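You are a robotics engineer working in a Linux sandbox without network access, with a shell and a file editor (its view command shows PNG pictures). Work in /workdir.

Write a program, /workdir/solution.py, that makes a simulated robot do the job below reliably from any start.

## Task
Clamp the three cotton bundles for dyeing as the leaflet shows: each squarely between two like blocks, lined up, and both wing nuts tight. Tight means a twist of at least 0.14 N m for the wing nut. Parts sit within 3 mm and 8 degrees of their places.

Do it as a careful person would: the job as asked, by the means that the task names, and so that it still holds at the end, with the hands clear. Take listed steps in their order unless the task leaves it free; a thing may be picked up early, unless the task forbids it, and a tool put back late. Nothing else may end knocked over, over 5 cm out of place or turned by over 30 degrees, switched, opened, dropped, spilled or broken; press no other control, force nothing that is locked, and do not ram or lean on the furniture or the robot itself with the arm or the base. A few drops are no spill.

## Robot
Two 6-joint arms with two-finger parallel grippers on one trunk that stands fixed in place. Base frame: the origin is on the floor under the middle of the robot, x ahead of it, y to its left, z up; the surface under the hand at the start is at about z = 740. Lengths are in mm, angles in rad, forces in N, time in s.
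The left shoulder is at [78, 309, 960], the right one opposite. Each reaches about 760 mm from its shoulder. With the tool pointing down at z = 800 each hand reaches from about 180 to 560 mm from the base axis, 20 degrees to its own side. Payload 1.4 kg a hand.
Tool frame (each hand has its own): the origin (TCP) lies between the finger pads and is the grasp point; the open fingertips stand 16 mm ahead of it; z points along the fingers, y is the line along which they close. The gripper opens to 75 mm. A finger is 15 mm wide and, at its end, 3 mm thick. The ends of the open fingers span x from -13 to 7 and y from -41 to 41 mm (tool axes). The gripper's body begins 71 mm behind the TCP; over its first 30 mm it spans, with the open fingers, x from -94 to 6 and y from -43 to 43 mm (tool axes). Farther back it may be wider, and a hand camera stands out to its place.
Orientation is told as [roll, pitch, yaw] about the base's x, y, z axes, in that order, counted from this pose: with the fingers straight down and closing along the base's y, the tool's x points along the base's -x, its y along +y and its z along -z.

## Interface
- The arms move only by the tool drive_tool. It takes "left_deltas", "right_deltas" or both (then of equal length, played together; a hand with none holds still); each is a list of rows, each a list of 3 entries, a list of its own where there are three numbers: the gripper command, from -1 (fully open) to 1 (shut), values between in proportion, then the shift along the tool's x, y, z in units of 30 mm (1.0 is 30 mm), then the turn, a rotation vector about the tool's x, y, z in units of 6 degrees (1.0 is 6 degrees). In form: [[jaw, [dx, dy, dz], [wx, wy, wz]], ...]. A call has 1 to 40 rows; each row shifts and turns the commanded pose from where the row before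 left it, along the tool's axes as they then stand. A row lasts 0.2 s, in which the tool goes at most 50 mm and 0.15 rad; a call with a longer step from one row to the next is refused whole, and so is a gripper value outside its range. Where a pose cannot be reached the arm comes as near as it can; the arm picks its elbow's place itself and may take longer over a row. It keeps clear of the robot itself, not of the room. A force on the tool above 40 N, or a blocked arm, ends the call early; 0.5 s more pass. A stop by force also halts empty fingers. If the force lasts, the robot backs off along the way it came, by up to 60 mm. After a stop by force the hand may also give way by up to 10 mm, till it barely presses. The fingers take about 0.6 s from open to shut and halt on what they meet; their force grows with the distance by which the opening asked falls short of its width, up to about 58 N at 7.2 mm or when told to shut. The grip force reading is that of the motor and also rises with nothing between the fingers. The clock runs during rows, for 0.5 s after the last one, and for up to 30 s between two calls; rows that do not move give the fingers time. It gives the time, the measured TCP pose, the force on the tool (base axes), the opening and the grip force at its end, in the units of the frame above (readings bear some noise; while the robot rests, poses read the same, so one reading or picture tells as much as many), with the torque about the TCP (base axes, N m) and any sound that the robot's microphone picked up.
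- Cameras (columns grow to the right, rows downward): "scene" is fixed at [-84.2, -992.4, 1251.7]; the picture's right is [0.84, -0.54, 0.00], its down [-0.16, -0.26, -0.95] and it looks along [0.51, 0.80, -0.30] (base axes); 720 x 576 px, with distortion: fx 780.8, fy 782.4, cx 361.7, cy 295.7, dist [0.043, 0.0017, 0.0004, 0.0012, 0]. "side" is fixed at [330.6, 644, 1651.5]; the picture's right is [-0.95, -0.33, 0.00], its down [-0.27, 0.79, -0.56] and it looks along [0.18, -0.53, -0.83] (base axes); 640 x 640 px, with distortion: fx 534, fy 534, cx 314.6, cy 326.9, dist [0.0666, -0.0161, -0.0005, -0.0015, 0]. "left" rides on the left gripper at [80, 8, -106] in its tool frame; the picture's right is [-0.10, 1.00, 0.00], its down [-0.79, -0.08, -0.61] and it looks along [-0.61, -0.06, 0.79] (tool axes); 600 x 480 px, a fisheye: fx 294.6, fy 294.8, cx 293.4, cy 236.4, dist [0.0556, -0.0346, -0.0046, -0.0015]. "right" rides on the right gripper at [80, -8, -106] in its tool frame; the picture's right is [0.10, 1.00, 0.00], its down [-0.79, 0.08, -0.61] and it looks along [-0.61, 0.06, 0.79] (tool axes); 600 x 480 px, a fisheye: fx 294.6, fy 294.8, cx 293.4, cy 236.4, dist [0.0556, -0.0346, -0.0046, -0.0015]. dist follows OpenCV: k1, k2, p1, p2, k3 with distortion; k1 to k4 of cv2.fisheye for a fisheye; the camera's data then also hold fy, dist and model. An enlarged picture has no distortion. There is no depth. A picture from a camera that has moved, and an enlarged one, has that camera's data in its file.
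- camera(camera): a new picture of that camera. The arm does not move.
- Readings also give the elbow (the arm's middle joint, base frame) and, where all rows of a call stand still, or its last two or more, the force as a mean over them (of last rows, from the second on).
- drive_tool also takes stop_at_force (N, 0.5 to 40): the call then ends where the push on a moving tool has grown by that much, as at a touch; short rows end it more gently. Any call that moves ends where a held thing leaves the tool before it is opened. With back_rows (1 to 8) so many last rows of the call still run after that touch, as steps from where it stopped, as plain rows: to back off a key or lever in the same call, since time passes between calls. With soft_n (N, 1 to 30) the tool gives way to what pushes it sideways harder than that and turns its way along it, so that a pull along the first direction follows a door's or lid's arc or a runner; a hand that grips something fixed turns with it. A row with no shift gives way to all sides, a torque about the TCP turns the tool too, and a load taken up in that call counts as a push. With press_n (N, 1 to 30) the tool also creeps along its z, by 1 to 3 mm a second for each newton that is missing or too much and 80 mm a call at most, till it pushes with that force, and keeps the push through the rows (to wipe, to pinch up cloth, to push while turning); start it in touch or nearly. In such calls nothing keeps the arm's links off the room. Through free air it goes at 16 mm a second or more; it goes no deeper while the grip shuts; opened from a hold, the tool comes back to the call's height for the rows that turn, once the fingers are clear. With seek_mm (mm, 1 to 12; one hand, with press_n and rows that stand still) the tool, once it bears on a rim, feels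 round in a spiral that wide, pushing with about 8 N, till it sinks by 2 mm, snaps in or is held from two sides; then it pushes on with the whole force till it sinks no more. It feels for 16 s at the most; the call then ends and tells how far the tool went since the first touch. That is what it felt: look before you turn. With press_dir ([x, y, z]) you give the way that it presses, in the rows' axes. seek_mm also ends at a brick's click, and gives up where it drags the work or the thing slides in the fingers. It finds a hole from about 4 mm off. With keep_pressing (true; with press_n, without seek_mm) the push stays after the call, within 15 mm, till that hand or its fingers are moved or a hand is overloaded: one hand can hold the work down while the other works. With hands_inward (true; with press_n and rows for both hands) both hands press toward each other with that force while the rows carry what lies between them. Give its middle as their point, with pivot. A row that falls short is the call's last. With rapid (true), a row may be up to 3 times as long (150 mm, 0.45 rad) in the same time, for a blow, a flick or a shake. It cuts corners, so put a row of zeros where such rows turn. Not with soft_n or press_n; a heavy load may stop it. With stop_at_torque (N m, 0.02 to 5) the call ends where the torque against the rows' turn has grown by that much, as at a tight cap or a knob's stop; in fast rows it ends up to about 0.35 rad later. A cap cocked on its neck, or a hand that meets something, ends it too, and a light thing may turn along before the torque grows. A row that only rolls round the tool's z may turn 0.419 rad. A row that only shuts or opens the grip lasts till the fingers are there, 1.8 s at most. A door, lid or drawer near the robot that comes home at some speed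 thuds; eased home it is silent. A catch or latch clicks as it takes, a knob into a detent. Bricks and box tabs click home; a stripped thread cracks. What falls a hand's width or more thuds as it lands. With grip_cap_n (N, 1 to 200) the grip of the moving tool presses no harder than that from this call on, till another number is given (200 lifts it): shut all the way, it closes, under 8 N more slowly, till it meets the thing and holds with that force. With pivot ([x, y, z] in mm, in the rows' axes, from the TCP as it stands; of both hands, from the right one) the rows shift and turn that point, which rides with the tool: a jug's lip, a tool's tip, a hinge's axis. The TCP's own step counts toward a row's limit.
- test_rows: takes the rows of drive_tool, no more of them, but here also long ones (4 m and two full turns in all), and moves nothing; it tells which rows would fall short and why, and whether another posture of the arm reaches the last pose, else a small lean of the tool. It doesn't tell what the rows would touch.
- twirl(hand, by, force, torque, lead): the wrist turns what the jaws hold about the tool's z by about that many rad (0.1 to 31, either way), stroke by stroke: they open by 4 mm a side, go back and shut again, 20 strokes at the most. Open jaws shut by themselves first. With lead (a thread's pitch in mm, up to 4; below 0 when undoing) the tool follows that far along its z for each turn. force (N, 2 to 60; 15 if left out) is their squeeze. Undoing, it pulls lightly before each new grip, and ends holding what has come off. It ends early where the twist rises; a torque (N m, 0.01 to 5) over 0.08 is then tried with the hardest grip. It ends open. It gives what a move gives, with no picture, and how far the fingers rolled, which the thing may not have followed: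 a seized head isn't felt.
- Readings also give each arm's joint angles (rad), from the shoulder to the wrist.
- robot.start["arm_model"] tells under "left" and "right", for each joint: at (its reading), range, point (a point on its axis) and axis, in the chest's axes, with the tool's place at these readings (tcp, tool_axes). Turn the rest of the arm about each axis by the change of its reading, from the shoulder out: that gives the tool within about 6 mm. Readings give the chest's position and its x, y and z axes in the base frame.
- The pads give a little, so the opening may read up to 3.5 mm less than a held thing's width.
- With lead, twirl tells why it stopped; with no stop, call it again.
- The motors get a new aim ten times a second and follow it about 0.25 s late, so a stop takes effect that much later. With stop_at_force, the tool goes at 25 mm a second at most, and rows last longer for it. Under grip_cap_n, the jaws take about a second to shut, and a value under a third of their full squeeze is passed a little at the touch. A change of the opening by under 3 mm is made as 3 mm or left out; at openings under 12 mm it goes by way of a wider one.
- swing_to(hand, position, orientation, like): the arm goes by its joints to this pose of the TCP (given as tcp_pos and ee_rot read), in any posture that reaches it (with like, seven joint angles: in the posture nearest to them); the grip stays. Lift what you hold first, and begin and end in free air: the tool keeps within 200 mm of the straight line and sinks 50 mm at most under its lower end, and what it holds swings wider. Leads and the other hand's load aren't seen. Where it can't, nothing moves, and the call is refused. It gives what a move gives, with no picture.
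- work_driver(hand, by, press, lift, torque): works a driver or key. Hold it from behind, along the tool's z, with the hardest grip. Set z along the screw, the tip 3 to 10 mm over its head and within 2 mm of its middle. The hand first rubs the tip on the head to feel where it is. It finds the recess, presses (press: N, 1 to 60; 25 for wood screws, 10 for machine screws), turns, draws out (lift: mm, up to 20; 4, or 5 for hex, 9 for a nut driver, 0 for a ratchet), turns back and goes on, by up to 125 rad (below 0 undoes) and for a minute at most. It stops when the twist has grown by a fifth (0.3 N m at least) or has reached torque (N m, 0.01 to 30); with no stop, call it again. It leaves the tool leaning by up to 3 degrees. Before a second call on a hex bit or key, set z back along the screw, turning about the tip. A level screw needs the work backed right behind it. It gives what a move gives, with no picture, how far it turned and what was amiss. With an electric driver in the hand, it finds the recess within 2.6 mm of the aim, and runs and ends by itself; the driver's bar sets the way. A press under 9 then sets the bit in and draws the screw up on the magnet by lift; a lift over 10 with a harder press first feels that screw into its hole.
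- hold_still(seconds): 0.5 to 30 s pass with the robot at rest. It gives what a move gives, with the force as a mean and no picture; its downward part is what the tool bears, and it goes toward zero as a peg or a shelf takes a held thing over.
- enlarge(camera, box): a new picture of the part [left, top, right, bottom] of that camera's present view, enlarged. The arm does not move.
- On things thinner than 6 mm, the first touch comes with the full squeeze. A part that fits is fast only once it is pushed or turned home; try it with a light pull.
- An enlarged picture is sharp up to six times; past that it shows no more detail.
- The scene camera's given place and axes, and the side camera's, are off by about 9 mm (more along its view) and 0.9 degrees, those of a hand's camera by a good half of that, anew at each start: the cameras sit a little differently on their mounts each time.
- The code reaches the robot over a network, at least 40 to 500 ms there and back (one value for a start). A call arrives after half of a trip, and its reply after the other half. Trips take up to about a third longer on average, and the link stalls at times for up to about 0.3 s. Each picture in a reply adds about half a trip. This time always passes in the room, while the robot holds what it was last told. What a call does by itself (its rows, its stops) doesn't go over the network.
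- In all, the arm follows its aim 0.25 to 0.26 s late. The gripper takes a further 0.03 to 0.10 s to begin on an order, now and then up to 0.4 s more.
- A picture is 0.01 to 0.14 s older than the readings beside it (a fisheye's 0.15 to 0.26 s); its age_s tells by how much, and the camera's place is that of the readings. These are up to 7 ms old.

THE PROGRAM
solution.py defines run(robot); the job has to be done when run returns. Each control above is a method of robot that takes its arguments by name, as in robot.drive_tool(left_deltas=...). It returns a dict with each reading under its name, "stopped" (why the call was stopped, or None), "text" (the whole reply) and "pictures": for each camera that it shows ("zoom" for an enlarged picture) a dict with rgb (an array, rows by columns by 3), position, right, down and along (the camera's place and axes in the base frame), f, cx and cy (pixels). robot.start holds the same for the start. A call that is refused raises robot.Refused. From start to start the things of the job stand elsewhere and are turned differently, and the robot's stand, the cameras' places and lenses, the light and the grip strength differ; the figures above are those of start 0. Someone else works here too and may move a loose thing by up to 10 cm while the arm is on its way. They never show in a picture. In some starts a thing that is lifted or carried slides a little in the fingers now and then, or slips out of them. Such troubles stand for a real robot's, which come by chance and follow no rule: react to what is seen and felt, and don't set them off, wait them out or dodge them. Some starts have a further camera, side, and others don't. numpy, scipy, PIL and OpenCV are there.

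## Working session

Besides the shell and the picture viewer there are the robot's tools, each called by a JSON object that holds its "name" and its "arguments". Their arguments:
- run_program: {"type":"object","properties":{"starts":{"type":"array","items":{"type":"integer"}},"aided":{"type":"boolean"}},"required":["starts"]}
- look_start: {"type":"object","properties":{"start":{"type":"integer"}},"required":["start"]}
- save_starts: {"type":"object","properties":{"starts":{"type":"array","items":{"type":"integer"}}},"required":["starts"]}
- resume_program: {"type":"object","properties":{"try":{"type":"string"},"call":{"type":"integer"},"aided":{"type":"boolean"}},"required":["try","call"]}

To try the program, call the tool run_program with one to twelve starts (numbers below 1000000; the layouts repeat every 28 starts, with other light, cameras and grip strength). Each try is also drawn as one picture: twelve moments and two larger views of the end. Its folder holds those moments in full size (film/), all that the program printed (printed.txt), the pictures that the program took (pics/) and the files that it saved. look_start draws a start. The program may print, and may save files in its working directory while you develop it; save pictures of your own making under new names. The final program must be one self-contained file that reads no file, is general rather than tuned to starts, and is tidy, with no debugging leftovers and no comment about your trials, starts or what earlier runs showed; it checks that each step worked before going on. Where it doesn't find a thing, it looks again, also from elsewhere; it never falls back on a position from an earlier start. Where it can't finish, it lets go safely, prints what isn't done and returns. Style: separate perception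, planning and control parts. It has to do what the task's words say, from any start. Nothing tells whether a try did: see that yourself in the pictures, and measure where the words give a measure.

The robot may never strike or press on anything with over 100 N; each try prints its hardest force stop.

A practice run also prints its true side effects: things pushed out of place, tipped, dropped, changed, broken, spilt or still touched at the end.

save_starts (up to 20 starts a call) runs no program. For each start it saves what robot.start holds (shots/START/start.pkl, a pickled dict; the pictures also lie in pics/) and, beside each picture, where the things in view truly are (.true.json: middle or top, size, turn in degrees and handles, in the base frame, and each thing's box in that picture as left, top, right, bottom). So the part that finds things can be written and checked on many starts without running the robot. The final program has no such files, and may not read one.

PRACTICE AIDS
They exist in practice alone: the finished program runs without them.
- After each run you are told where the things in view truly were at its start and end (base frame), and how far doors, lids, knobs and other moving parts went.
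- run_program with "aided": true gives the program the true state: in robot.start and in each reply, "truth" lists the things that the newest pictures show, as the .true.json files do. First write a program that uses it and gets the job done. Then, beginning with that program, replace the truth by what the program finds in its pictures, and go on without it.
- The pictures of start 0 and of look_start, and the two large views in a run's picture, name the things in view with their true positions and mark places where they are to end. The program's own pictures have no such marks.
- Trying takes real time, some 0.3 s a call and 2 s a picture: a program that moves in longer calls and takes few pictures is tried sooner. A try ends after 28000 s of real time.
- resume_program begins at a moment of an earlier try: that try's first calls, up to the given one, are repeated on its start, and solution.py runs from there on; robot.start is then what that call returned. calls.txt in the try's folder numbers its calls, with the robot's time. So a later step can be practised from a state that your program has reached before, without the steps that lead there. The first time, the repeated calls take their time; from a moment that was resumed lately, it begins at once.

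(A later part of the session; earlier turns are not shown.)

```bash
cd /workdir/dev; wc -l p*.py; cat p7_job.py
```

```text
   120 p0_geometry.py
   193 p1_shapes.py
   331 p2_vision.py
   261 p3_arm.py
   355 p4_scene.py
   417 p5_plan.py
   149 p6_control.py
   614 p7_job.py
     6 pics.py
    18 probe_truth.py
  2464 total


# ======================================================================================
# The job
# ======================================================================================

# Poses for looking over the table: azimuth to the arm's own side, radius, height, pitch.
LOOKOUTS = [(-22, 340, 930, 15), (-22, 460, 910, 15), (15, 400, 930, 15), (-45, 400, 900, 15),
            (0, 270, 900, 8), (35, 330, 900, 15), (0, 500, 880, 22)]
TRIES = 16
JUST_SET = spread(1.5, 1.5, 2.5, 2.5)
JOGGED = spread(0.7, 0.1, 0.05, 0.3)
STACKED = spread(1.5, 0.25, 0.3, 2.5)
SEATED = spread(0.35, 0.2, 0.2, 0.2)
DRAGGED = spread(4, 0.1, 0.05, 1.8)
KNOCKED = spread(4, 0.3, 0.5, 8)
FIRST_TURNS = [(60 * DEG, 0.5), (50 * DEG, 3), (70 * DEG, 1)]      # angle, and how far the nut is pressed on
MOST_STROKES = 30
ARM_STIFFNESS = 4.6                      # N to a millimetre of bending that the readings do not show
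TIGHT, AMPLY_TIGHT = 0.14, 0.26          # N m
MOST_OFFSET = 3.0                        # of a part from its place


class Unfinished(Exception):
    """The job cannot be brought to its end."""


@dataclass
class Slot:
    """A place on the base, and the part that has been brought there."""
    label: str
    shape: Shape
    place: np.ndarray
    tolerance: float = 2.0               # how far off the part may lie; it widens with each attempt
    part: Part = None
    brought: list = field(default_factory=list)      # the part of each attempt
    tight: bool = False

    @property
    def is_pocket(self):
        return self.place[2, 3] < BOARD_TOP


def leaflet_slots():
    """The places in the order in which the leaflet fills them."""
    def blocks(label, z, **limits):
        return [Slot(f'{label} {shape.name} block', shape, shift(*POCKETS[shape.name], z), **limits)
                for shape in BLOCKS]

    bundles = [Slot(f'bundle on the {name} block', BUNDLE, shift(x, 0, POCKET_FLOOR + 16), tolerance=1.0)
               for name, (x, _) in POCKETS.items()]
    bar = Slot('bar', BAR, shift(z=POCKET_FLOOR + 52))
    nuts = [Slot(f'wing nut by the {name} blocks', NUT, shift(x, 0, BAR_TOP))
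            for name, x in zip(('round', 'triangle'), STUDS)]
    upper = blocks('upper', POCKET_FLOOR + 36, tolerance=0.9)
    return blocks('lower', POCKET_FLOOR) + bundles + upper + [bar] + nuts


class Job:
    def __init__(self, robot):
        self.scene = Scene(robot)
        self.base = self.scene.base
        self.planner = Planner(self.scene)
        self.hands = {arm: Hand(robot, self.planner, arm) for arm in self.scene.arms}
        self.slots = leaflet_slots()
        self.taken_from = None

    def hand_for(self, arm):
        """This arm's hand, once the other one is out of its way."""
        for other, hand in self.hands.items():
            if other is not arm and not hand.parked():
                hand.park()
        return self.hands[arm]

    # ---------------------------------------------------------------- looking

    def look_from(self, arm, azimuth, radius, z, pitch):
        hand = self.hand_for(arm)
        azimuth *= DEG * arm.side
        hand.set_opening(WIDEST_OPENING)
        hand.travel(tool_pose(arm.point(azimuth, radius, z), azimuth, pitch * DEG))
        if not arm.calibrated:
            self.scene.calibrate_camera(arm)
        self.scene.scan(arm)

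    def search(self):
        """Look from one place after another until every part is found."""
        for lookout, arm in itertools.product(LOOKOUTS, self.scene.arms):
            if not self.scene.missing():
                return
            self.look_from(arm, *lookout)

    def survey(self):
        for arm in self.scene.arms:
            self.scene.calibrate_camera(arm)
            self.scene.scan(arm)
        for arm, lookout in itertools.product(self.scene.arms, LOOKOUTS[:3]):
            self.look_from(arm, *lookout)
        self.search()
        for arm in self.scene.arms:
            arm.errors.loosen(0.2 * ARM_ERRORS)
        return True

    def inspect(self, arm, part):
        """Measure a part that the hand stands over."""
        (part if part.holder is None else self.base).local.loosen(NUDGED)
        seen = part in self.scene.scan(arm)
        if part.found and (part.holder is not None or part.shape is NUT):
            seen = self.scene.measure_closely(arm, part)
        if not seen and part.holder is self.base:
            self.hands[arm].rise(LOOK_HEIGHT)
            seen = self.scene.measure_afresh(arm, part)
        if not seen:
            part.lose()
            raise Trouble(f'the {part.shape.name} is not where it was')

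    def check_hold(self, arm, part):
        """Measure how the part sits in the fingers."""
        if not self.scene.follow(arm, part):
            raise Trouble(f'the {part.shape.name} is not seen in the hand')

    # ---------------------------------------------------------------- taking and setting down

    def stand_over(self, hand, part, grasp):
        """Bring the tool by sight to above a pose that is given in the part's frame; gives that pose."""
        planned = part.pose
        tool = planned @ grasp
        for _ in range(3):
            hand.travel(shift(z=LOOK_HEIGHT) @ tool)
            self.inspect(hand.arm, part)
            aimed, tool = tool, part.shape.turned_like(part.pose, planned) @ grasp
            change = twist_between(aimed, tool)
            if length(change[:3]) > 30 or length(change[3:]) > 0.3:
                break
            if length(change[:3]) < 2.5:
                return tool
        raise Trouble(f'the {part.shape.name} has moved')

    def take(self, part, move):
        hand, grip = self.hand_for(move.arm), GRIPS[part.shape.name]
        self.planner.failed_grasps.append(part.pose @ move.grasp)
        hand.set_opening(grip.opening)
        tool = self.stand_over(hand, part, move.grasp)
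        if self.planner.clearance(gripper_shape(grip.opening), tool, part) < 0.5:
            raise Trouble(f'no room to take the {part.shape.name}')
        hand.drive([tool], speed=SLOW)
        if abs(hand.close(grip.force) - grip.width + 1) > 5:
            raise Trouble(f'the fingers missed the {part.shape.name}')
        self.planner.failed_grasps.pop()
        if part.holder is None:
            self.taken_from = flat_on_table(part.pose)
        part.put(hand.arm, part.pose, spread(1.5, 0.5, 1.5, 2))
        if part.shape is BAR:
            part.local.reset(squared_in_jaws(part.local.value), 0.6 * part.play())
        hand.rise(LOOK_HEIGHT)

    def let_go(self, hand, part, holder):
        part.put(holder, part.pose, JUST_SET)
        hand.open(GRIPS[part.shape.name].release)
        hand.rise(LOOK_HEIGHT)

    def set_down(self, part, goal):
        """Set a held part on the table."""
        hand = self.hands[part.holder]
        goal = self.planner.best_turn(hand.arm, part, goal, inverse(part.local.value))[1]
        hand.travel(shift(z=LOOK_HEIGHT) @ goal @ inverse(part.local.value))
        self.scene.scan(hand.arm)
        if not self.scene.follow(hand.arm, part) and not hand.feels(part):
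            raise Trouble(f'the {part.shape.name} has slipped out of the hand')
        hand.touch_down(self.planner.within_reach(hand.arm, goal @ inverse(part.local.value)))
        self.let_go(hand, part, None)
        part.put(None, flat_on_table(part.pose), NUDGED)

    def draw_in(self, part, arm, tools):
        """Set the shut fingers on the part or behind it, and draw it along."""
        hand, planned = self.hand_for(arm), part.position
        hand.set_opening(GRIPS[part.shape.name].opening)
        self.stand_over(hand, part, inverse(part.pose) @ tools[0])
        tools = [shift(*part.position - planned) @ tool for tool in tools]
        hand.close(20)
        tips = apply(tools[0], SHUT_TIPS)
        draw = hand.hook if tips[:, 2].min() < part.position[2] + 2 * HOOK_HEIGHT else hand.drag
        step = apply(draw(tools), SHUT_TIPS).mean(0) - tips.mean(0)
        part.put(None, flat_on_table(shift(*step[:2]) @ part.pose), spread(8, 0.3, 0.3, 10))
        hand.rise(LOOK_HEIGHT)
        hand.open(WIDEST_OPENING)
        self.inspect(arm, part)

    def bring(self, part, receiver, final_goal=None, kept_free=()):
        """Bring a part to where the receiving arm can take it, or a step nearer to that."""
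        if move := self.planner.relay(part, receiver, final_goal, kept_free):
            self.take(part, move)
            self.set_down(part, move.goal)
        elif way := self.planner.drag(part, receiver):
            self.draw_in(part, *way)
        else:
            raise Trouble(f'no way to move the {part.shape.name}')

    # ---------------------------------------------------------------- the base

    def slide_base(self, path):
        move = self.planner.stud_grasp(path)
        if move is None:
            raise Trouble('no stud is within reach')
        hand = self.hand_for(move.arm)
        hand.set_opening(40)
        hand.drive([self.stand_over(hand, self.base, move.grasp)], speed=SLOW)
        if not 2 < hand.close(STUD_GRIP.force) < 9:
            raise Trouble('the fingers missed the stud')
        hand.drive([place @ move.grasp for place in path], speed=SLOW)
        self.base.put(None, path[-1], spread(8, 0.3, 0.3, 8))
        hand.open(40)
        hand.rise(LOOK_HEIGHT + 20)
        self.inspect(hand.arm, self.base)

    def position_base(self, leeway=0):
        """One step toward having the base where an arm reaches all of it; tells whether it is there."""
        if not self.base.found:
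            raise Trouble('the base is not found')
        if self.planner.stretch(self.planner.builder(self.base.pose), self.base.pose)[0] <= leeway:
            return True
        path, in_way = self.planner.base_move()
        if in_way:
            self.bring(in_way[0], self.planner.builder(path[-1]), kept_free=[(BASE, place) for place in path])
        elif path:
            self.slide_base(path)
        return path is None

    # ---------------------------------------------------------------- stacking

    def sight(self, arm, part):
        """Measure both the held part and the base."""
        self.base.local.loosen(JOGGED)
        part.local.loosen(0.3 * IN_FINGERS)
        if part.shape is NUT:
            self.scene.measure_clamp(arm)
            return self.scene.measure_stud(arm, part)
        seen = any(other is self.base or other.settled for other in self.scene.scan(arm))
        self.check_hold(arm, part)
        return seen

    def line_up(self, hand, part, place, within, rounds=5):
        """Bring the held part by sight to a place in the base's frame."""
        for _ in range(rounds):
            hand.travel(self.base.pose @ place @ inverse(part.local.value))
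            if not self.sight(hand.arm, part) and within > 2:
                self.base.found = False
                raise Trouble('the base is not where it was')
            miss = twist_between(self.base.pose @ place, part.pose)
            log('  line_up', _fmt(miss))
            if length(miss[:2]) < within and 20 * abs(miss[5]) < within:
                return

    def insert(self, part, slot):
        hand = self.hands[part.holder]
        goal = self.planner.best_turn(hand.arm, part, self.base.pose @ slot.place, inverse(part.local.value))[1]
        place = inverse(self.base.pose) @ goal
        self.line_up(hand, part, shift(z=35) @ place, 6)
        if slot.is_pocket:
            self.line_up(hand, part, shift(z=10) @ place, 0.5)
            hand.drive([self.base.pose @ shift(z=-0.5) @ place @ inverse(part.local.value)], speed=CREEP)
        else:
            self.line_up(hand, part, shift(z=16) @ place, 2)
            self.line_up(hand, part, shift(z=1.5) @ place, 0.6 * slot.tolerance, rounds=8)
        log('  down', _fmt(twist_between(self.base.pose @ place, part.pose)))
        self.let_go(hand, part, self.base)
        if not slot.is_pocket:
            part.local.reset(level_pose(*part.local.value[:2, 3], place[2, 3], yaw_of(part.local.value)), STACKED)
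        self.inspect(hand.arm, part)

    def watch(self, hand, stands, bar):
        """Measure the bar and the base from each stand; gives where its holes are from the studs' tips."""
        self.base.local.loosen(0.5 * JOGGED)
        bar.local.loosen(0.3 * bar.play())
        if isinstance(bar.holder, Arm):
            bar.holder.drift.loosen(0.5 * DRIFT)
        seen = False
        for stand in sorted(stands, key=lambda stand: length((stand - hand.arm.pose)[:3, 3])):
            if length((stand - hand.arm.pose)[:3, 3]) > 15:
                hand.travel(stand)
            seen |= self.scene.measure_ends(hand.arm, bar)
        if not seen:
            raise Trouble('the bar is not seen over the base')
        holes = apply(inverse(self.base.pose) @ bar.pose, [(x, 0, 0) for x in STUDS])
        misses = holes[np.argsort(holes[:, 0])] - [(x, 0, STUD_TOP) for x in STUDS]
        log('  watch', misses[0], misses[1], _err(self, bar)[-45:])
        return misses

    def fit_bar(self, bar, slot):
        hand = self.hands[bar.holder]
        goal = self.planner.best_turn(hand.arm, bar, self.base.pose @ slot.place, inverse(bar.local.value))[1]
        turned = pose((inverse(self.base.pose) @ goal)[:3, :3])

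        def over_studs(first, second):
            """The tool's pose at which the holes are so high over the studs' tips."""
            lean = shift(z=STUD_TOP + (first + second) / 2) @ turn(y=(first - second) / (STUDS[1] - STUDS[0]))
            return self.base.pose @ lean @ turned @ inverse(bar.local.value)

        def engage(end, *heights):
            hand.drive([over_studs(*heights)], speed=CREEP)
            for width in (3.0, 4.5, None):
                if watch()[end, 2] < -2.8:
                    return True
                if width:
                    hand.stir(over_studs(*heights), width)
            return False

        hand.travel(over_studs(22, 28))
        watcher = next(other for other in self.hands.values() if other is not hand)
        watcher.set_opening(WIDEST_OPENING)
        stands = self.planner.watch_poses(watcher.arm, hand.arm, over_studs(8, 8))
        watch = functools.partial(self.watch, watcher, stands, bar)
        for _ in range(4):
            watch()
            for _ in range(3):
                hand.travel(over_studs(4, 10))
                if np.abs((watch() - [(0, 0, 4), (0, 0, 10)]) * (1, 1, 0.5)).max() < 1.0:
                    break
            if engage(0, -5, 3) and engage(1, -7, -5):
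                hand.drive([over_studs(-12, -12)], speed=CREEP)
                if watch()[:, 2].max() < -8:
                    break
            hand.rise(30, CREEP)
        else:
            raise Trouble('the bar does not go over the studs')
        hand.drive([over_studs(*[slot.place[2, 3] - STUD_TOP - 0.5] * 2)], speed=CREEP)
        self.let_go(hand, bar, self.base)
        watch()

    def sits(self, part, slot, leeway=0.0):
        if part.shape is NUT:
            return part.holder is self.base
        miss = twist_between(slot.shape.turned_like(slot.place, part.local.value), part.local.value)
        log('  sits', slot.label, _fmt(miss))
        allowed = min(slot.tolerance + leeway + 0.05 * (len(slot.brought) - 1) ** 2, 2.4)
        level = abs(miss[2]) < 2.5 and length(miss[3:5]) < 3.5 * DEG
        return level and length(miss[:2]) < allowed and abs(miss[5]) < 4 * DEG

    def stacks(self):
        """For each pocket, the filled slots that lie loose on its block, from the bottom up."""
        return [[slot for slot in pair if slot.part] for pair in zip(self.slots[3:6], self.slots[6:9])]

    def doubt_stacks(self):
        """Until the bar holds the stacks down, a thing that falls may have shifted them."""
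        if not self.scene.bar.settled:
            for slot in itertools.chain(*self.stacks()):
                slot.part.put(self.base, slot.part.pose, KNOCKED)

    def stacks_in_doubt(self):
        return [stack for stack in self.stacks() if not all(slot.part.settled for slot in stack)]

    def review(self, stack):
        """Measure a stack anew; a slot whose part is out of place counts as empty, like the one above it."""
        hand, top = self.hand_for(self.planner.builder(self.base.pose)), stack[-1].part.position
        hand.set_opening(WIDEST_OPENING)
        hand.travel(tool_pose(top + (0, 0, 20 + LOOK_HEIGHT), hand.arm.polar(top)[0], PITCHES[0]))
        self.base.local.loosen(NUDGED)
        self.scene.scan(hand.arm)
        for slot in reversed(stack):
            if not self.scene.follow(hand.arm, slot.part):
                slot.part.lose()
        sound, gone = True, not all(slot.part.found for slot in stack)
        for slot in stack:
            sound = slot.part.settled = sound and slot.part.found and self.sits(slot.part, slot, leeway=0.5)
            if not sound:
                slot.part = None
        if gone:
            raise Trouble('a stack has been knocked down')

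    def fill(self):
        """One step toward having a part in the first empty slot; tells whether it is there."""
        if not self.position_base(leeway=math.inf if self.scene.bar.settled else 12):
            return False
        if self.scene.bar in self.scene.on_table():
            for stack in self.stacks_in_doubt():
                self.review(stack)
        slot = next(slot for slot in self.slots if slot.part is None)
        if len(slot.brought) > TRIES:
            raise Unfinished(f'the {slot.label} does not stay in place')
        if slot.brought and not slot.brought[-1].found:
            # It is not on the table, so it may lie in the slot, and nothing else must be laid there.
            slot.brought[-1].put(self.base, self.base.pose @ slot.place, 2 * JUST_SET)
            slot.brought[-1].found = True
        strays = self.scene.standing(*self.scene.on_table(), *(other.part for other in self.slots))
        if strays and (self.stacks_in_doubt() or [part.shape for part in strays] != [slot.shape]):
            self.bring(max(strays, key=self.height_on_base), self.planner.builder(self.base.pose))
            return False
        parts = strays or [part for part in self.scene.on_table() if part.shape is slot.shape]
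        if not parts:
            raise Trouble(f'no {slot.shape.name} is found')
        return self.supply(slot, parts)

    def supply(self, slot, parts):
        """Lay the handiest of the parts in the slot, or bring one nearer; tells whether the slot is filled."""
        goal = self.base.pose @ slot.place
        moves = [(self.planner.direct(part, goal), part) for part in parts]
        moves = [(move, part) for move, part in moves if move]
        if not moves:
            part = min(parts, key=lambda part: min(arm.polar(part.position)[1] for arm in self.scene.arms))
            self.bring(part, self.planner.builder(self.base.pose), goal)
            return False
        move, part = min(moves, key=lambda option: option[0].cost)
        self.take(part, move)
        self.check_hold(move.arm, part)
        slot.brought.append(part)
        {BAR: self.fit_bar, NUT: self.start_nut}.get(part.shape, self.insert)(part, slot)
        if not self.sits(part, slot):
            return False
        slot.part, part.settled = part, part.shape is not NUT
        if slot.is_pocket or part.shape is BAR:
            part.local.reset(slot.shape.turned_like(slot.place, part.local.value), SEATED)
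        return True

    # ---------------------------------------------------------------- the nuts

    def height_on_base(self, part):
        return apply(inverse(self.base.pose), part.position)[2]

    def is_on_stud(self, hand, nut):
        """Whether the pressed nut has sunk over the stud's tip, allowing for the give of the arm."""
        give = max(0.0, hand.reply[hand.arm.name + '_force'][2]) / ARM_STIFFNESS
        self.base.local.loosen(DRAGGED)
        self.sight(hand.arm, nut)
        log('  pressed', _abs(shift(z=-STUD_TOP) @ inverse(self.base.pose) @ nut.pose), 'give %.1f' % give)
        return self.height_on_base(nut) + give < STUD_TOP - 2

    def start_nut(self, nut, slot):
        """Set the held nut on its stud and give it its first half turn."""
        hand, tip = self.hands[nut.holder], shift(slot.place[0, 3], 0, STUD_TOP)
        for _ in range(4):
            room = self.planner.stroke_room(hand.arm, self.base.pose @ tip @ inverse(nut.local.value))
            place = tip @ turn(z=2 * STROKE_END - room)
            self.line_up(hand, nut, shift(z=30) @ place, 6)
            self.line_up(hand, nut, shift(z=12) @ place, 0.6)
            with contextlib.suppress(Trouble):
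                hand.drive([self.base.pose @ shift(z=-2.5) @ place @ inverse(nut.local.value)], speed=CREEP)
            turned = sum(hand.screw(nut.local.value, angle, advance)[0] for angle, advance in FIRST_TURNS)
            if self.is_on_stud(hand, nut):
                break
            # The nut stays pressed while it is turned back, so that one which is wedged cannot swing the clamp round.
            hand.screw(nut.local.value, -turned, 0)
            hand.rise(25, CREEP)
            self.base.local.loosen(2 * DRAGGED)
        else:
            raise Trouble('the nut does not go on the stud')
        on_base = inverse(self.base.pose) @ nut.pose
        self.let_go(hand, nut, self.base)
        nut.local.reset(level_pose(tip[0, 3], 0, on_base[2, 3], yaw_of(on_base)), spread(0.2, 1.5, 0.5, 4))

    def follow_nut(self, arm, nut):
        """Measure a nut on its stud, and the clamp, which may have been dragged or turned."""
        def on_stud():
            return length(np.abs(nut.local.value[:2, 3]) - (STUDS[1], 0)) < 2

        nut.local.loosen(spread(0, 0.2, 0, 6))
        self.base.local.loosen(DRAGGED)
        if not (self.scene.measure_stud(arm, nut) and on_stud()):
            self.base.local.loosen(4 * DRAGGED)
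            arm.drift.loosen(2 * DRIFT)
            if not (self.scene.measure_clamp(arm) and self.scene.find_on_stud(arm, nut) and on_stud()):
                raise Trouble('the nut is not seen on its stud')
        log('  nut', _abs(nut.local.value), 'base', _abs(self.base.pose))

    def grip_nut(self, hand, nut, grasp):
        """Turn the open fingers back round the nut and grip it; gives where its hub then is in the tool's frame.

        Looking from both ends of the stroke tells how the hand's axis leans from the stud's.
        """
        arm, grip = hand.arm, GRIPS['nut']
        self.follow_nut(arm, nut)
        hand.drive(self.planner.sweep(arm, arm.pose, self.planner.stroke_start(arm, nut.pose, grasp)))
        self.follow_nut(arm, nut)
        hand.drive([NUT.turned_like(nut.pose, arm.pose @ inverse(grasp)) @ grasp], speed=CREEP)
        if abs(hand.close(grip.force) - grip.width + 1) > 3:
            raise Trouble('the fingers missed the wings')
        return inverse(arm.pose) @ pose(self.base.pose[:3, :3], nut.position)

    def turn_nut(self, hand, nut, hub, home, torques):
        """One stroke, in smaller steps the nearer the nut is to tight; tells whether it came tight.

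        The loose clamp slips on the table at about 0.25 N m, so a nut that turns the clamp along is tight too.
        The stroke draws a little toward home, lest the clamp wander over the table.
        """
        clamp_yaw, step, aim = yaw_of(self.base.pose), math.pi, nut.position[:2]
        homeward = unit(home - aim) * min(1.2 * length(home - aim), 3.0)
        while (room := self.planner.stroke_room(hand.arm, hand.arm.pose)) > 3 * DEG:
            bearing = torques[-1] - np.median(torques) > 0.07
            if self.height_on_base(nut) < BAR_TOP + 2 or step < math.pi:
                step = 3 * DEG if bearing else 12 * DEG
            angle = min(step, room)
            aim = aim + homeward * angle / math.pi
            advance = THREAD_PITCH * angle / (2 * math.pi) + 0.25 * bearing
            turned, torque = hand.screw(hub, angle, advance, aim - (hand.arm.pose @ hub)[:2, 3])
            if abs(hand.arm.opening - GRIPS['nut'].width) > 4:
                raise Trouble('the wings slipped out of the fingers')
            nut.local.value = nut.local.value @ level_pose(0, 0, -THREAD_PITCH * turned / (2 * math.pi), -turned)
            torques.append(torque)
            held_up = turned < angle - 4 * DEG
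            if torque > 0.11 or held_up:
                self.follow_nut(hand.arm, nut)
                twist = torque - np.median(torques)
                log('  twist %.2f' % twist, 'along %.1f' % (wrap(clamp_yaw - yaw_of(self.base.pose)) / DEG))
                if self.height_on_base(nut) < BAR_TOP + 3 and (
                        twist > AMPLY_TIGHT or torque > TIGHT and wrap(clamp_yaw - yaw_of(self.base.pose)) > 2.5 * DEG):
                    return True
                if held_up and step < math.pi:
                    raise Trouble('the hand is held up')
                step = min(step, 12 * DEG) if held_up else step
        return False

    def tighten(self, slot):
        """Screw the nut down stroke by stroke until it is tight."""
        nut, move = slot.part, self.planner.turning(slot.part)
        if move is None:
            raise Trouble('the nut is out of reach')
        hand, torques = self.hand_for(move.arm), [0.03]
        hand.set_opening(GRIPS['nut'].release)
        hand.travel(shift(z=30) @ self.planner.stroke_start(hand.arm, nut.pose, move.grasp))
        self.follow_nut(hand.arm, nut)
        home = nut.position[:2]
        for _ in range(MOST_STROKES):
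            hub = self.grip_nut(hand, nut, move.grasp)
            slot.tight = self.turn_nut(hand, nut, hub, home, torques)
            hand.screw(hub, 0, 1.0)      # a clamp that is let go while it tilts drops back and jolts the stacks
            hand.open(GRIPS['nut'].release)
            if slot.tight:
                hand.rise(LOOK_HEIGHT)
                return True
        raise Trouble('the nut does not come tight')

    # ---------------------------------------------------------------- the whole

    def check_bundles(self):
        """Measure the clamped bundles; one that has shifted too far counts as not in place."""
        hand = self.hand_for(self.planner.builder(self.base.pose))
        hand.set_opening(WIDEST_OPENING)
        for slot in (slot for slot in self.slots[3:6] if slot.part):
            above = slot.part.position + (0, 0, 105)
            hand.travel(tool_pose(above, hand.arm.polar(above)[0], PITCHES[1]))
            self.base.local.loosen(DRAGGED)
            slot.part.local.loosen(STACKED)
            self.scene.measure_clamp(hand.arm)
            if not self.scene.measure_clamped(hand.arm, slot.part):
                raise Trouble(f'the {slot.label} is not seen under the bar')
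            log('  clamped', slot.label, (slot.part.local.value - slot.place)[:2, 3])
            if length((slot.part.local.value - slot.place)[:2, 3]) > MOST_OFFSET:
                slot.part = None
        return True

    def empty_hands(self):
        """Put back what the hands hold, and note what they have lost."""
        for arm, hand in self.hands.items():
            for part in self.scene.parts:
                if part.holder is arm and hand.feels(part):
                    self.set_down(part, self.taken_from)
                elif part.holder is arm:
                    part.lose()
                    self.doubt_stacks()
            if hand.jaw > 0.99:
                hand.open(min(WIDEST_OPENING, arm.opening + 14))

    def recover(self, afresh):
        """Empty the hands, and find what is missing, or else everything afresh."""
        self.empty_hands()
        if afresh:
            self.scene.forget()
        for arm, hand in self.hands.items():
            if arm.pose[2, 3] < TABLE_Z + 130 and self.scene.missing():
                hand.rise(TABLE_Z + 140 - arm.pose[2, 3], FAST)
                self.scene.scan(arm)
        self.search()

    def persist(self, step, *arguments):
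        """Repeat a step until it tells that it is done."""
        trouble, troubles = None, 0
        for attempt in range(TRIES):
            try:
                if trouble or attempt == TRIES // 2:
                    self.recover(afresh=troubles % 4 == 0 or not trouble)
                trouble = None
                if step(*arguments):
                    return
            except Trouble as error:
                trouble, troubles = error, troubles + 1
        raise Unfinished(trouble or 'a step did not work out')

    def stand_back(self):
        for step in [self.empty_hands] * 3 + [hand.park for hand in self.hands.values()]:
            with contextlib.suppress(Trouble):
                step()

    def run(self):
        undone = []
        try:
            self.persist(self.survey)
            self.persist(self.position_base)
            while not all(slot.part for slot in self.slots):
                self.persist(self.fill)
            for slot in self.slots[-2:]:
                self.persist(self.tighten, slot)
            self.persist(self.check_bundles)
        except Unfinished as reason:
            undone.append(str(reason))
        self.stand_back()
        undone += [f'the {slot.label} is not in place' for slot in self.slots if slot.part is None]
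        undone += [f'the {slot.label} is not tight' for slot in self.slots[-2:] if not slot.tight]
        if undone:
            print('Not done: ' + '; '.join(undone) + '.')
        else:
            print('The three bundles are clamped and both wing nuts are tight.')


def run(robot):
    Job(robot).run()
```

```bash
cd /workdir; sed -n 955,1060p runs/086_start314/log.txt | grep -v "^\S* \S* *true" | cut -c1-200
```

```text
[404 694s]   measure #651 nut 12 OK sup 0.78 shown 1.00 d 186 (0.5 0.9 2.1|0.6 0.3 -0.4) err [-1.7  2.4  0.2] -0.1
[405 698s] drive_tool left 6  [292.8, -97.7, 762.5] F [-1.2, 1.34, 0.72] T [0.01, -0.02, 0.0] w 57.4 0.0 J 0.97 0.97 0.00 1.27 0.81 1.58 0.84 
[406 700s] drive_tool left 6 {'grip_cap_n': 200} [292.5, -98.2, 761.9] F [-1.11, 1.55, 0.52] T [0.02, -0.02, -0.02] w 34.5 50.2 J 0.97 0.97 0.00 1.26 0.81 1.57 0.83 
[407 702s] drive_tool left 6  [292.8, -96.0, 805.8] F [0.02, -0.14, -1.08] T [0.0, -0.03, -0.02] w 34.5 49.9 J 0.97 0.90 0.00 1.22 0.93 1.57 0.83 
[408 702s]   measure #652 nut 12 OK sup 0.87 shown 0.87 d 145 (-1.2 -0.4 1.2|0.2 -0.0 0.0) onbase est (-338.7 120.3 43.8 yaw 1.4 tilt 0.1) true (-340.4 121.3 43.0 yaw -178.0 tilt 0.0) 0
[409 702s] VERDICT ro(-0 -1|-0) sq(0 0|0) tr(-0 -1|0) bu(1 -0|0) bu(-0 1|0) bu(-2 0|0) ro(-0 -1|-0) sq(-0 1|0) tr(0 1|0) ba(1 -1|0) nu(1 -1|832)
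[409 702s] > start_nut nut12 wing nut by the triangle blocks
[410 709s] drive_tool left 27  [512.5, 355.8, 880.4] F [-1.0, -0.27, 0.24] T [0.02, 0.03, 0.0] w 34.5 50.0 J -0.21 0.71 0.00 1.25 1.12 1.60 1.52 
[411 709s]   measure #653 bar 9 OK sup 0.86 shown 0.34 d 184 (0.3 -0.9 -1.5|-0.1 -0.2 -0.4) onbase est (0.6 -0.3 64.1 yaw 0.2 tilt 0.0) true (1.2 -0.8 64.0 yaw 0.0 tilt 0.0) 0
[411 709s]   measure #654 base 10 OK sup 0.93 shown 0.16 d 245 (-0.2 0.3 0.8|-0.1 0.2 0.0) err [-4.8  3.7 -0. ] 0.5
[412 709s]   measure #657 bar 9 OK sup 0.95 shown 0.20 d 183 (0.0 0.2 0.3|-0.0 -0.0 0.0) onbase est (0.6 -0.4 64.1 yaw 0.1 tilt 0.0) true (1.2 -0.8 64.0 yaw 0.0 tilt 0.0) 0
[412 709s]   measure #658 nut 12 OK sup 0.87 shown 0.87 d 145 (0.1 0.7 0.9|0.1 -0.1 0.0) onbase est (131.4 -0.4 118.3 yaw 108.5 tilt 0.5) true (130.4 -0.1 120.0 yaw -71.0 tilt 0.0) 0
[412 709s]   measure #659 base 10 OK sup 0.78 shown 0.09 d 244 (-0.4 -0.1 1.2|-0.2 0.1 0.0) err [-4.8  3.7  0. ] 0.6
[412 709s]   line_up (-0.9 -1.1 0.5|0.4 0.1 0.3)
[413 712s] drive_tool left 5  [511.4, 354.2, 862.5] F [-1.84, -0.3, 0.35] T [0.0, -0.03, 0.05] w 34.5 49.6 J -0.20 0.72 0.00 1.30 1.06 1.60 1.52 
[414 712s]   measure #660 bar 9 OK sup 0.90 shown 0.30 d 164 (0.1 -0.4 0.4|0.0 0.4 0.1) onbase est (0.5 -0.4 64.1 yaw 0.1 tilt 0.1) true (1.2 -0.8 64.0 yaw 0.0 tilt 0.0) 0
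[414 712s]   measure #661 base 10 OK sup 0.99 shown 0.07 d 227 (-0.0 0.6 -0.3|0.2 0.0 -0.1) err [-4.7  3.7 -0. ] 0.6
[415 712s]   measure #664 bar 9 OK sup 0.96 shown 0.15 d 165 (-0.1 0.3 0.1|-0.0 -0.0 0.0) onbase est (0.5 -0.4 64.1 yaw 0.1 tilt 0.1) true (1.2 -0.8 64.0 yaw 0.0 tilt 0.0) 0
[415 712s]   measure #665 nut 12 OK sup 0.84 shown 0.87 d 144 (0.1 0.5 0.9|-0.3 0.2 -0.6) onbase est (129.5 0.3 100.7 yaw 107.8 tilt 0.2) true (128.3 0.5 102.0 yaw -71.0 tilt 0.0) 0
[415 712s]   measure #666 base 10 FAIL sup 0.00 shown 0.02 d 227 (0.0 0.0 0.0|0.0 0.0 0.0) 
[415 712s]   line_up (0.5 0.4 1.2|-0.2 0.0 -0.5)
[416 715s] drive_tool left 5  [512.5, 356.0, 861.4] F [-2.1, 0.09, -0.03] T [0.01, -0.01, 0.02] w 34.5 50.4 J -0.21 0.73 0.00 1.30 1.06 1.60 1.52 
[417 715s]   measure #667 bar 9 OK sup 0.88 shown 0.32 d 165 (-0.4 -0.5 0.2|0.0 0.3 0.1) onbase est (0.5 -0.4 64.1 yaw 0.1 tilt 0.1) true (1.2 -0.8 64.0 yaw 0.0 tilt 0.0) 0
[417 715s]   measure #668 base 10 OK sup 0.97 shown 0.08 d 227 (0.1 0.6 -0.2|0.0 -0.1 -0.2) err [-4.7  3.3 -0. ] 0.6
[418 715s]   measure #671 bar 9 OK sup 0.96 shown 0.16 d 165 (0.1 0.4 0.2|-0.1 0.0 -0.0) onbase est (0.5 -0.5 64.1 yaw 0.1 tilt 0.1) true (1.2 -0.8 64.0 yaw 0.0 tilt 0.0) 0
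[418 715s]   measure #672 nut 12 OK sup 0.85 shown 0.87 d 144 (0.0 0.4 0.5|0.4 0.1 0.2) onbase est (131.3 -0.4 99.8 yaw 108.3 tilt 0.4) true (130.4 -0.1 101.0 yaw -71.0 tilt 0.0) 0
[418 715s]   measure #673 base 10 FAIL sup 0.00 shown 0.02 d 226 (0.0 0.0 0.0|0.0 0.0 0.0) 
[418 715s]   line_up (-0.8 -1.1 0.3|0.3 0.2 0.1)
[419 718s] drive_tool left 5  [510.9, 354.3, 860.4] F [-0.45, 0.17, 0.72] T [-0.02, 0.01, 0.02] w 34.5 50.1 J -0.20 0.73 0.00 1.31 1.05 1.60 1.53 
[420 718s]   measure #674 bar 9 OK sup 0.92 shown 0.30 d 162 (-0.1 -0.4 0.1|-0.0 0.2 0.0) onbase est (0.5 -0.5 64.1 yaw 0.1 tilt 0.1) true (1.2 -0.8 64.0 yaw 0.0 tilt 0.0) 0
[420 718s]   measure #675 base 10 OK sup 0.99 shown 0.06 d 224 (-0.1 0.6 -0.1|0.1 0.0 -0.2) err [-4.6  3.2 -0. ] 0.6
[421 718s]   measure #678 bar 9 OK sup 0.97 shown 0.14 d 163 (-0.1 0.4 -0.0|-0.1 -0.0 -0.0) onbase est (0.5 -0.5 64.1 yaw 0.1 tilt 0.1) true (1.2 -0.8 64.0 yaw 0.0 tilt 0.0) 0
[421 718s]   measure #679 nut 12 OK sup 0.86 shown 0.87 d 144 (-0.0 0.3 0.4|0.1 0.2 -0.2) onbase est (129.4 0.7 99.0 yaw 108.1 tilt 0.3) true (129.1 1.7 100.3 yaw -71.0 tilt 0.0) 1
[421 718s]   measure #680 base 10 FAIL sup 0.00 shown 0.01 d 224 (0.0 0.0 0.0|0.0 0.0 0.0) 
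[421 718s]   line_up (0.9 0.3 -0.5|0.0 0.3 -0.1)
[422 721s] drive_tool left 5  [512.6, 355.1, 860.7] F [-0.5, 0.23, 0.61] T [0.02, 0.0, 0.01] w 34.5 50.1 J -0.21 0.74 0.00 1.29 1.07 1.60 1.53 
[423 721s]   measure #681 bar 9 OK sup 0.92 shown 0.30 d 164 (0.1 -0.1 0.2|0.0 0.1 -0.0) onbase est (0.5 -0.4 64.1 yaw 0.1 tilt 0.1) true (1.2 -0.8 64.0 yaw 0.0 tilt 0.0) 0
[423 721s]   measure #682 base 10 OK sup 0.99 shown 0.07 d 225 (0.2 0.5 -0.2|0.0 -0.1 -0.1) err [-4.7  3.3 -0. ] 0.6
[424 721s]   measure #685 bar 9 OK sup 0.96 shown 0.14 d 164 (0.1 0.4 0.2|-0.1 -0.0 -0.0) onbase est (0.5 -0.4 64.1 yaw 0.1 tilt 0.1) true (1.2 -0.8 64.0 yaw 0.0 tilt 0.0) 0
[424 721s]   measure #686 nut 12 OK sup 0.86 shown 0.87 d 144 (0.1 0.2 0.4|-0.1 -0.4 0.5) onbase est (130.2 -0.6 99.5 yaw 108.6 tilt 0.4) true (129.4 -0.3 100.3 yaw -71.0 tilt 0.0) 1
[424 721s]   measure #687 base 10 FAIL sup 0.00 shown 0.01 d 225 (0.0 0.0 0.0|0.0 0.0 0.0) 
[424 721s]   line_up (-0.7 -0.0 0.0|-0.0 -0.4 0.3)
[425 723s] drive_tool left 5  [512.1, 354.8, 861.0] F [0.23, -0.13, 0.79] T [0.0, 0.01, 0.04] w 34.5 50.8 J -0.20 0.73 0.00 1.30 1.06 1.60 1.52 
[426 723s]   measure #688 bar 9 OK sup 0.90 shown 0.31 d 163 (-0.2 -0.4 0.1|0.0 0.2 -0.0) onbase est (0.5 -0.4 64.1 yaw 0.1 tilt 0.1) true (1.2 -0.8 64.0 yaw 0.0 tilt 0.0) 0
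[426 723s]   measure #689 base 10 OK sup 0.99 shown 0.07 d 225 (0.2 0.6 -0.2|0.1 -0.1 -0.1) err [-4.6  3.2 -0. ] 0.6
[427 723s]   measure #692 bar 9 OK sup 0.96 shown 0.13 d 163 (-0.6 0.6 -0.3|-0.0 0.0 -0.1) onbase est (0.5 -0.5 64.1 yaw 0.1 tilt 0.1) true (1.2 -0.8 64.0 yaw 0.0 tilt 0.0) 0
[427 723s]   measure #693 nut 12 OK sup 0.86 shown 0.87 d 144 (-0.0 0.1 0.0|-0.0 0.1 -0.1) onbase est (129.7 -0.3 99.3 yaw 108.1 tilt 0.1) true (128.5 -0.5 100.3 yaw -71.0 tilt 0.0) 1
[427 723s]   measure #694 base 10 FAIL sup 0.00 shown 0.01 d 225 (0.0 0.0 0.0|0.0 0.0 0.0) 
[427 723s]   line_up (-0.2 0.4 -0.2|-0.1 0.0 -0.1)
[428 726s] drive_tool left 6  [512.3, 354.0, 847.2] F [0.58, 0.23, 3.82] T [0.07, 0.05, 0.05] w 34.5 49.5 J -0.20 0.74 0.00 1.33 1.01 1.60 1.52 
[429 730s] drive_tool left 12 {'stop_at_torque': 0.15} [508.6, 353.6, 845.7] F [-2.47, -0.36, 2.52] T [-0.02, -0.04, 0.02] w 34.5 49.6 J -0.17 0.86 0.00 1.13 1.06 1.57 0.52 
[430 732s] drive_tool left 11 {'stop_at_torque': 0.15} [505.9, 354.7, 844.1] F [0.06, 0.29, 6.49] T [-0.02, -0.02, 0.01] w 34.5 50.3 J -0.10 0.86 0.00 1.14 1.05 1.55 -0.29 
[431 736s] drive_tool left 14 {'stop_at_torque': 0.15} [508.5, 360.5, 844.8] F [0.56, -0.05, 8.37] T [-0.06, 0.02, 0.02] w 34.5 50.2 J -0.06 0.74 0.00 1.35 0.99 1.51 -1.47 
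[432 736s]   measure #695 bar 9 OK sup 0.88 shown 0.24 d 253 (2.4 2.1 0.0|-0.0 0.5 -0.2) onbase est (0.5 -0.4 64.1 yaw 0.1 tilt 0.1) true (1.2 -0.8 64.0 yaw 0.0 tilt 0.0) 0
[432 736s]   measure #696 base 10 OK sup 0.98 shown 0.15 d 295 (-1.3 0.2 -0.4|0.1 0.3 -0.1) err [-6.   5.  -0.1] 0.5
[433 736s]   measure #699 bar 9 OK sup 0.94 shown 0.16 d 253 (-0.0 -0.1 0.5|0.1 0.3 -0.0) onbase est (0.6 -0.5 64.1 yaw 0.1 tilt 0.1) true (1.2 -0.8 64.0 yaw 0.0 tilt 0.0) 0
[433 736s]   measure #700 nut 12 OK sup 0.87 shown 0.87 d 144 (0.0 0.0 -0.0|0.2 -0.1 -0.2) onbase est (131.3 0.3 86.4 yaw -71.6 tilt 1.4) true (132.2 1.2 87.3 yaw 109.0 tilt 0.0) 1
[433 736s]   measure #701 base 10 FAIL sup 0.00 shown 0.01 d 294 (0.0 0.0 0.0|0.0 0.0 0.0) 
[433 736s]   pressed (131.3 0.3 -1.1 yaw -71.6 tilt 1.4) give 2.0
[434 739s] drive_tool left 30 {'stop_at_torque': 0.15} [509.3, 357.9, 840.6] F [2.0, -2.1, 3.1] T [0.13, -0.19, 0.03] w 34.5 49.5 J -0.07 0.80 0.00 1.24 1.02 1.48 -1.07 stopped in row 6 (left hand): t
[435 742s] drive_tool left 9  [510.3, 357.3, 861.4] F [-0.41, -0.36, -4.96] T [0.14, -0.16, 0.0] w 34.5 50.3 J -0.07 0.79 0.00 1.18 1.09 1.49 -1.07 
[436 748s] drive_tool left 30  [509.5, 359.8, 882.3] F [-1.43, -0.02, -0.02] T [0.01, -0.04, 0.01] w 34.5 49.9 J -0.21 0.71 0.00 1.24 1.14 1.61 1.52 
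[437 748s]   measure #702 bar 9 OK sup 0.91 shown 0.36 d 181 (6.9 -16.5 0.6|0.1 0.2 9.3) onbase est (0.6 -0.5 64.1 yaw 0.1 tilt 0.1) true (0.0 0.0 64.0 yaw 1.0 tilt 0.0) 0
[437 748s]   measure #703 base 10 OK sup 0.96 shown 0.21 d 244 (0.1 0.1 0.3|0.1 0.0 0.0) err [-5.   3.3 -0.3] 0.6
[438 748s]   measure #706 bar 9 OK sup 0.91 shown 0.18 d 181 (-0.2 0.2 0.9|-0.1 0.1 0.1) onbase est (0.6 -0.4 64.1 yaw 0.1 tilt 0.1) true (0.0 0.0 64.0 yaw 1.0 tilt 0.0) 0
[438 748s]   measure #708 nut 12 OK sup 0.85 shown 0.87 d 143 (0.3 2.4 0.1|9.5 -1.1 -0.3) onbase est (124.3 -2.6 121.3 yaw 98.9 tilt 9.1) true (125.1 -1.6 122.3 yaw -80.0 tilt 0.0) 9
[438 748s]   measure #709 base 10 OK sup 0.89 shown 0.10 d 244 (0.5 0.3 -0.6|0.1 -0.1 0.0) err [-4.5  4.9 -0.3] 0.7
[438 748s]   line_up (-0.7 6.4 3.9|8.8 -2.3 -9.3)
[439 753s] drive_tool left 10  [506.8, 363.0, 878.0] F [0.55, 0.13, 0.25] T [0.0, 0.04, 0.03] w 34.5 49.6 J -0.16 0.67 0.00 1.31 1.11 1.77 1.74 
[440 753s]   measure #710 bar 9 OK sup 0.90 shown 0.37 d 165 (-0.5 0.3 -1.8|0.1 -0.7 -0.1) onbase est (0.5 -0.5 64.0 yaw 0.1 tilt 0.1) true (0.0 0.0 64.0 yaw 1.0 tilt 0.0) 0
[440 753s]   measure #711 base 10 OK sup 0.86 shown 0.13 d 226 (0.7 0.1 0.1|0.1 -0.1 -0.1) err [-4.7  4.8 -0.3] 0.7
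[441 753s]   measure #714 bar 9 OK sup 0.93 shown 0.23 d 163 (0.1 0.4 0.9|0.1 0.2 0.0) onbase est (0.5 -0.4 64.0 yaw 0.1 tilt 0.1) true (0.0 0.0 64.0 yaw 1.0 tilt 0.0) 0
[441 753s]   measure #715 nut 12 OK sup 0.81 shown 0.86 d 142 (0.0 0.5 0.4|0.5 0.2 0.0) onbase est (130.5 0.5 117.5 yaw 108.5 tilt 0.8) true (130.0 1.5 118.0 yaw -71.0 tilt 0.0) 0
[441 753s]   measure #716 base 10 OK sup 0.87 shown 0.09 d 225 (0.2 0.2 0.3|0.2 0.0 0.1) err [-4.7  4.8 -0.2] 0.8
[441 753s]   line_up (0.2 -0.5 -0.2|0.7 0.4 0.1)
[442 756s] drive_tool left 5  [508.2, 362.3, 860.5] F [-1.0, -0.11, 0.38] T [0.01, 0.02, 0.0] w 34.5 49.9 J -0.15 0.71 0.00 1.32 1.08 1.78 1.75 
[443 756s]   measure #717 bar 9 OK sup 0.84 shown 0.33 d 146 (0.2 0.8 -1.2|0.3 -0.2 -0.4) onbase est (0.5 -0.4 64.0 yaw 0.1 tilt 0.1) true (0.0 0.0 64.0 yaw 1.0 tilt 0.0) 0
[443 756s]   measure #718 base 10 OK sup 0.95 shown 0.08 d 208 (0.1 -0.1 -0.1|-0.1 -0.0 0.0) err [-4.9  4.8 -0.3] 0.6
[444 756s]   measure #721 bar 9 OK sup 0.88 shown 0.19 d 146 (0.8 0.3 -0.2|0.2 0.1 0.1) onbase est (0.5 -0.4 64.0 yaw 0.1 tilt 0.1) true (0.0 0.0 64.0 yaw 1.0 tilt 0.0) 0
[444 756s]   measure #722 nut 12 OK sup 0.83 shown 0.87 d 143 (-0.1 -0.3 -0.4|-0.1 0.1 -0.4) onbase est (129.4 -1.2 100.4 yaw 108.2 tilt 0.2) true (129.1 -0.5 101.3 yaw -71.0 tilt 0.0) 1
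[444 756s]   measure #723 base 10 OK sup 0.96 shown 0.03 d 208 (0.2 -0.0 -0.2|-0.0 -0.0 0.0) err [-4.9  5.  -0.3] 0.7
[444 756s]   line_up (-0.9 0.9 1.0|-0.2 -0.1 -0.2)
[445 759s] drive_tool left 5  [507.0, 362.8, 860.1] F [0.5, 0.21, 0.66] T [-0.01, -0.02, -0.02] w 34.5 50.2 J -0.15 0.70 0.00 1.35 1.06 1.78 1.75 
[446 759s]   measure #724 bar 9 OK sup 0.84 shown 0.34 d 146 (-0.6 0.1 -1.0|0.1 -0.4 -0.1) onbase est (0.5 -0.4 64.0 yaw 0.1 tilt 0.1) true (0.0 0.0 64.0 yaw 1.0 tilt 0.0) 0
[446 759s]   measure #725 base 10 OK sup 0.89 shown 0.08 d 208 (0.6 -0.2 -0.2|-0.0 -0.1 -0.0) err [-4.9  4.8 -0.3] 0.6
[447 759s]   measure #728 bar 9 OK sup 0.89 shown 0.19 d 145 (0.5 0.3 0.5|0.2 0.1 0.0) onbase est (0.5 -0.4 64.0 yaw 0.1 tilt 0.2) true (0.0 0.0 64.0 yaw 1.0 tilt 0.0) 0
[447 759s]   measure #729 nut 12 OK sup 0.82 shown 0.86 d 143 (0.0 0.2 0.3|0.2 0.2 -0.4) onbase est (130.2 0.2 99.9 yaw 108.0 tilt 0.4) true (130.0 1.5 100.3 yaw -71.0 tilt 0.0) 1
[447 759s]   measure #730 base 10 OK sup 0.92 shown 0.04 d 208 (0.3 0.0 -0.3|0.1 -0.0 0.1) err [-4.9  5.1 -0.3] 0.7
[447 759s]   line_up (0.1 -0.2 0.5|0.2 0.4 -0.4)
[448 762s] drive_tool left 6  [506.5, 362.4, 844.6] F [0.58, 0.33, 0.28] T [-0.02, 0.0, 0.02] w 34.5 49.8 J -0.15 0.72 0.00 1.36 1.03 1.78 1.75 
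[449 766s] drive_tool left 12 {'stop_at_torque': 0.15} [504.1, 362.9, 843.0] F [1.88, 0.59, 0.32] T [-0.05, -0.14, 0.04] w 34.5 49.7 J -0.16 0.67 0.00 1.46 0.76 1.68 0.69 
[450 769s] drive_tool left 11 {'stop_at_torque': 0.15} [502.3, 363.6, 841.8] F [-2.84, 0.23, 1.61] T [-0.1, -0.02, 0.06] w 34.5 49.9 J -0.16 0.67 0.00 1.46 0.73 1.49 -0.16 
[451 772s] drive_tool left 14 {'stop_at_torque': 0.15} [503.0, 367.7, 840.9] F [1.61, 0.01, 2.51] T [-0.01, 0.1, 0.06] w 34.5 50.2 J -0.15 0.73 0.00 1.36 0.97 1.32 -1.38 
[452 772s]   measure #731 bar 9 OK sup 0.92 shown 0.29 d 258 (-0.7 0.8 -1.9|0.0 -0.2 0.0) onbase est (0.5 -0.4 64.0 yaw 0.1 tilt 0.2) true (1.0 -1.0 64.0 yaw -0.0 tilt 0.0) 0
[452 772s]   measure #732 base 10 OK sup 0.98 shown 0.18 d 293 (-0.2 0.5 -0.2|0.2 0.0 -0.0) err [-4.8  5.8 -0.4] -0.2
[453 772s]   measure #735 bar 9 OK sup 0.91 shown 0.17 d 257 (-0.5 -0.6 -0.2|0.0 0.1 -0.0) onbase est (0.5 -0.4 64.0 yaw 0.1 tilt 0.1) true (1.0 -1.0 64.0 yaw -0.0 tilt 0.0) 0
[453 772s]   measure #736 nut 12 OK sup 0.85 shown 0.87 d 143 (-0.0 0.2 0.0|0.6 0.0 0.5) onbase est (130.3 0.6 82.5 yaw -71.1 tilt 0.6) true (130.1 -1.7 82.0 yaw 108.0 tilt 0.0) 0
[453 772s]   measure #737 base 10 FAIL sup 0.00 shown 0.01 d 293 (0.0 0.0 0.0|0.0 0.0 0.0) 
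[453 772s]   pressed (130.3 0.6 -5.0 yaw -71.1 tilt 0.6) give 0.6
[454 775s] drive_tool left 3  [502.5, 367.5, 839.9] F [0.02, 0.1, 0.71] T [-0.02, 0.01, 0.0] w 48.4 0.1 J -0.15 0.73 0.00 1.36 0.98 1.32 -1.38 
[455 777s] drive_tool left 6  [502.6, 367.1, 882.7] F [0.17, -0.01, -0.94] T [0.02, -0.04, 0.0] w 48.4 0.0 J -0.15 0.70 0.00 1.25 1.13 1.32 -1.38 
[456 777s] VERDICT ro(-0 -0|0) sq(0 -1|0) tr(1 -1|-1) bu(-2 -2|-4) bu(-3 -1|0) bu(-1 0|-1) ro(-3 1|0) sq(-5 -2|0) tr(-0 -0|0) ba(1 -1|0) nu(1 1|832) nu(0 -2|832)
[456 777s] CHECKPOINT tighten wing nut by the round blocks
[457 784s] drive_tool left 30  [494.5, 95.4, 877.0] F [-1.17, 0.67, 0.28] T [0.01, 0.06, 0.02] w 48.4 0.1 J 0.43 0.83 0.00 1.04 1.24 1.79 1.72 
[458 784s]   measure #740 nut 11 OK sup 0.81 shown 1.00 d 169 (1.8 0.0 0.5|-0.9 0.2 0.6) onbase est (-130.0 -0.0 82.3 yaw -106.1 tilt 0.3) true (-129.0 0.7 82.0 yaw 73.0 tilt 0.0) 0
[458 784s]   measure #741 bar 9 OK sup 0.86 shown 0.27 d 272 (-0.9 -0.4 2.2|-0.2 -0.4 -0.2) onbase est (0.5 -0.4 64.0 yaw 0.1 tilt 0.1) true (1.0 -1.0 64.0 yaw -0.0 tilt 0.0) 0
```

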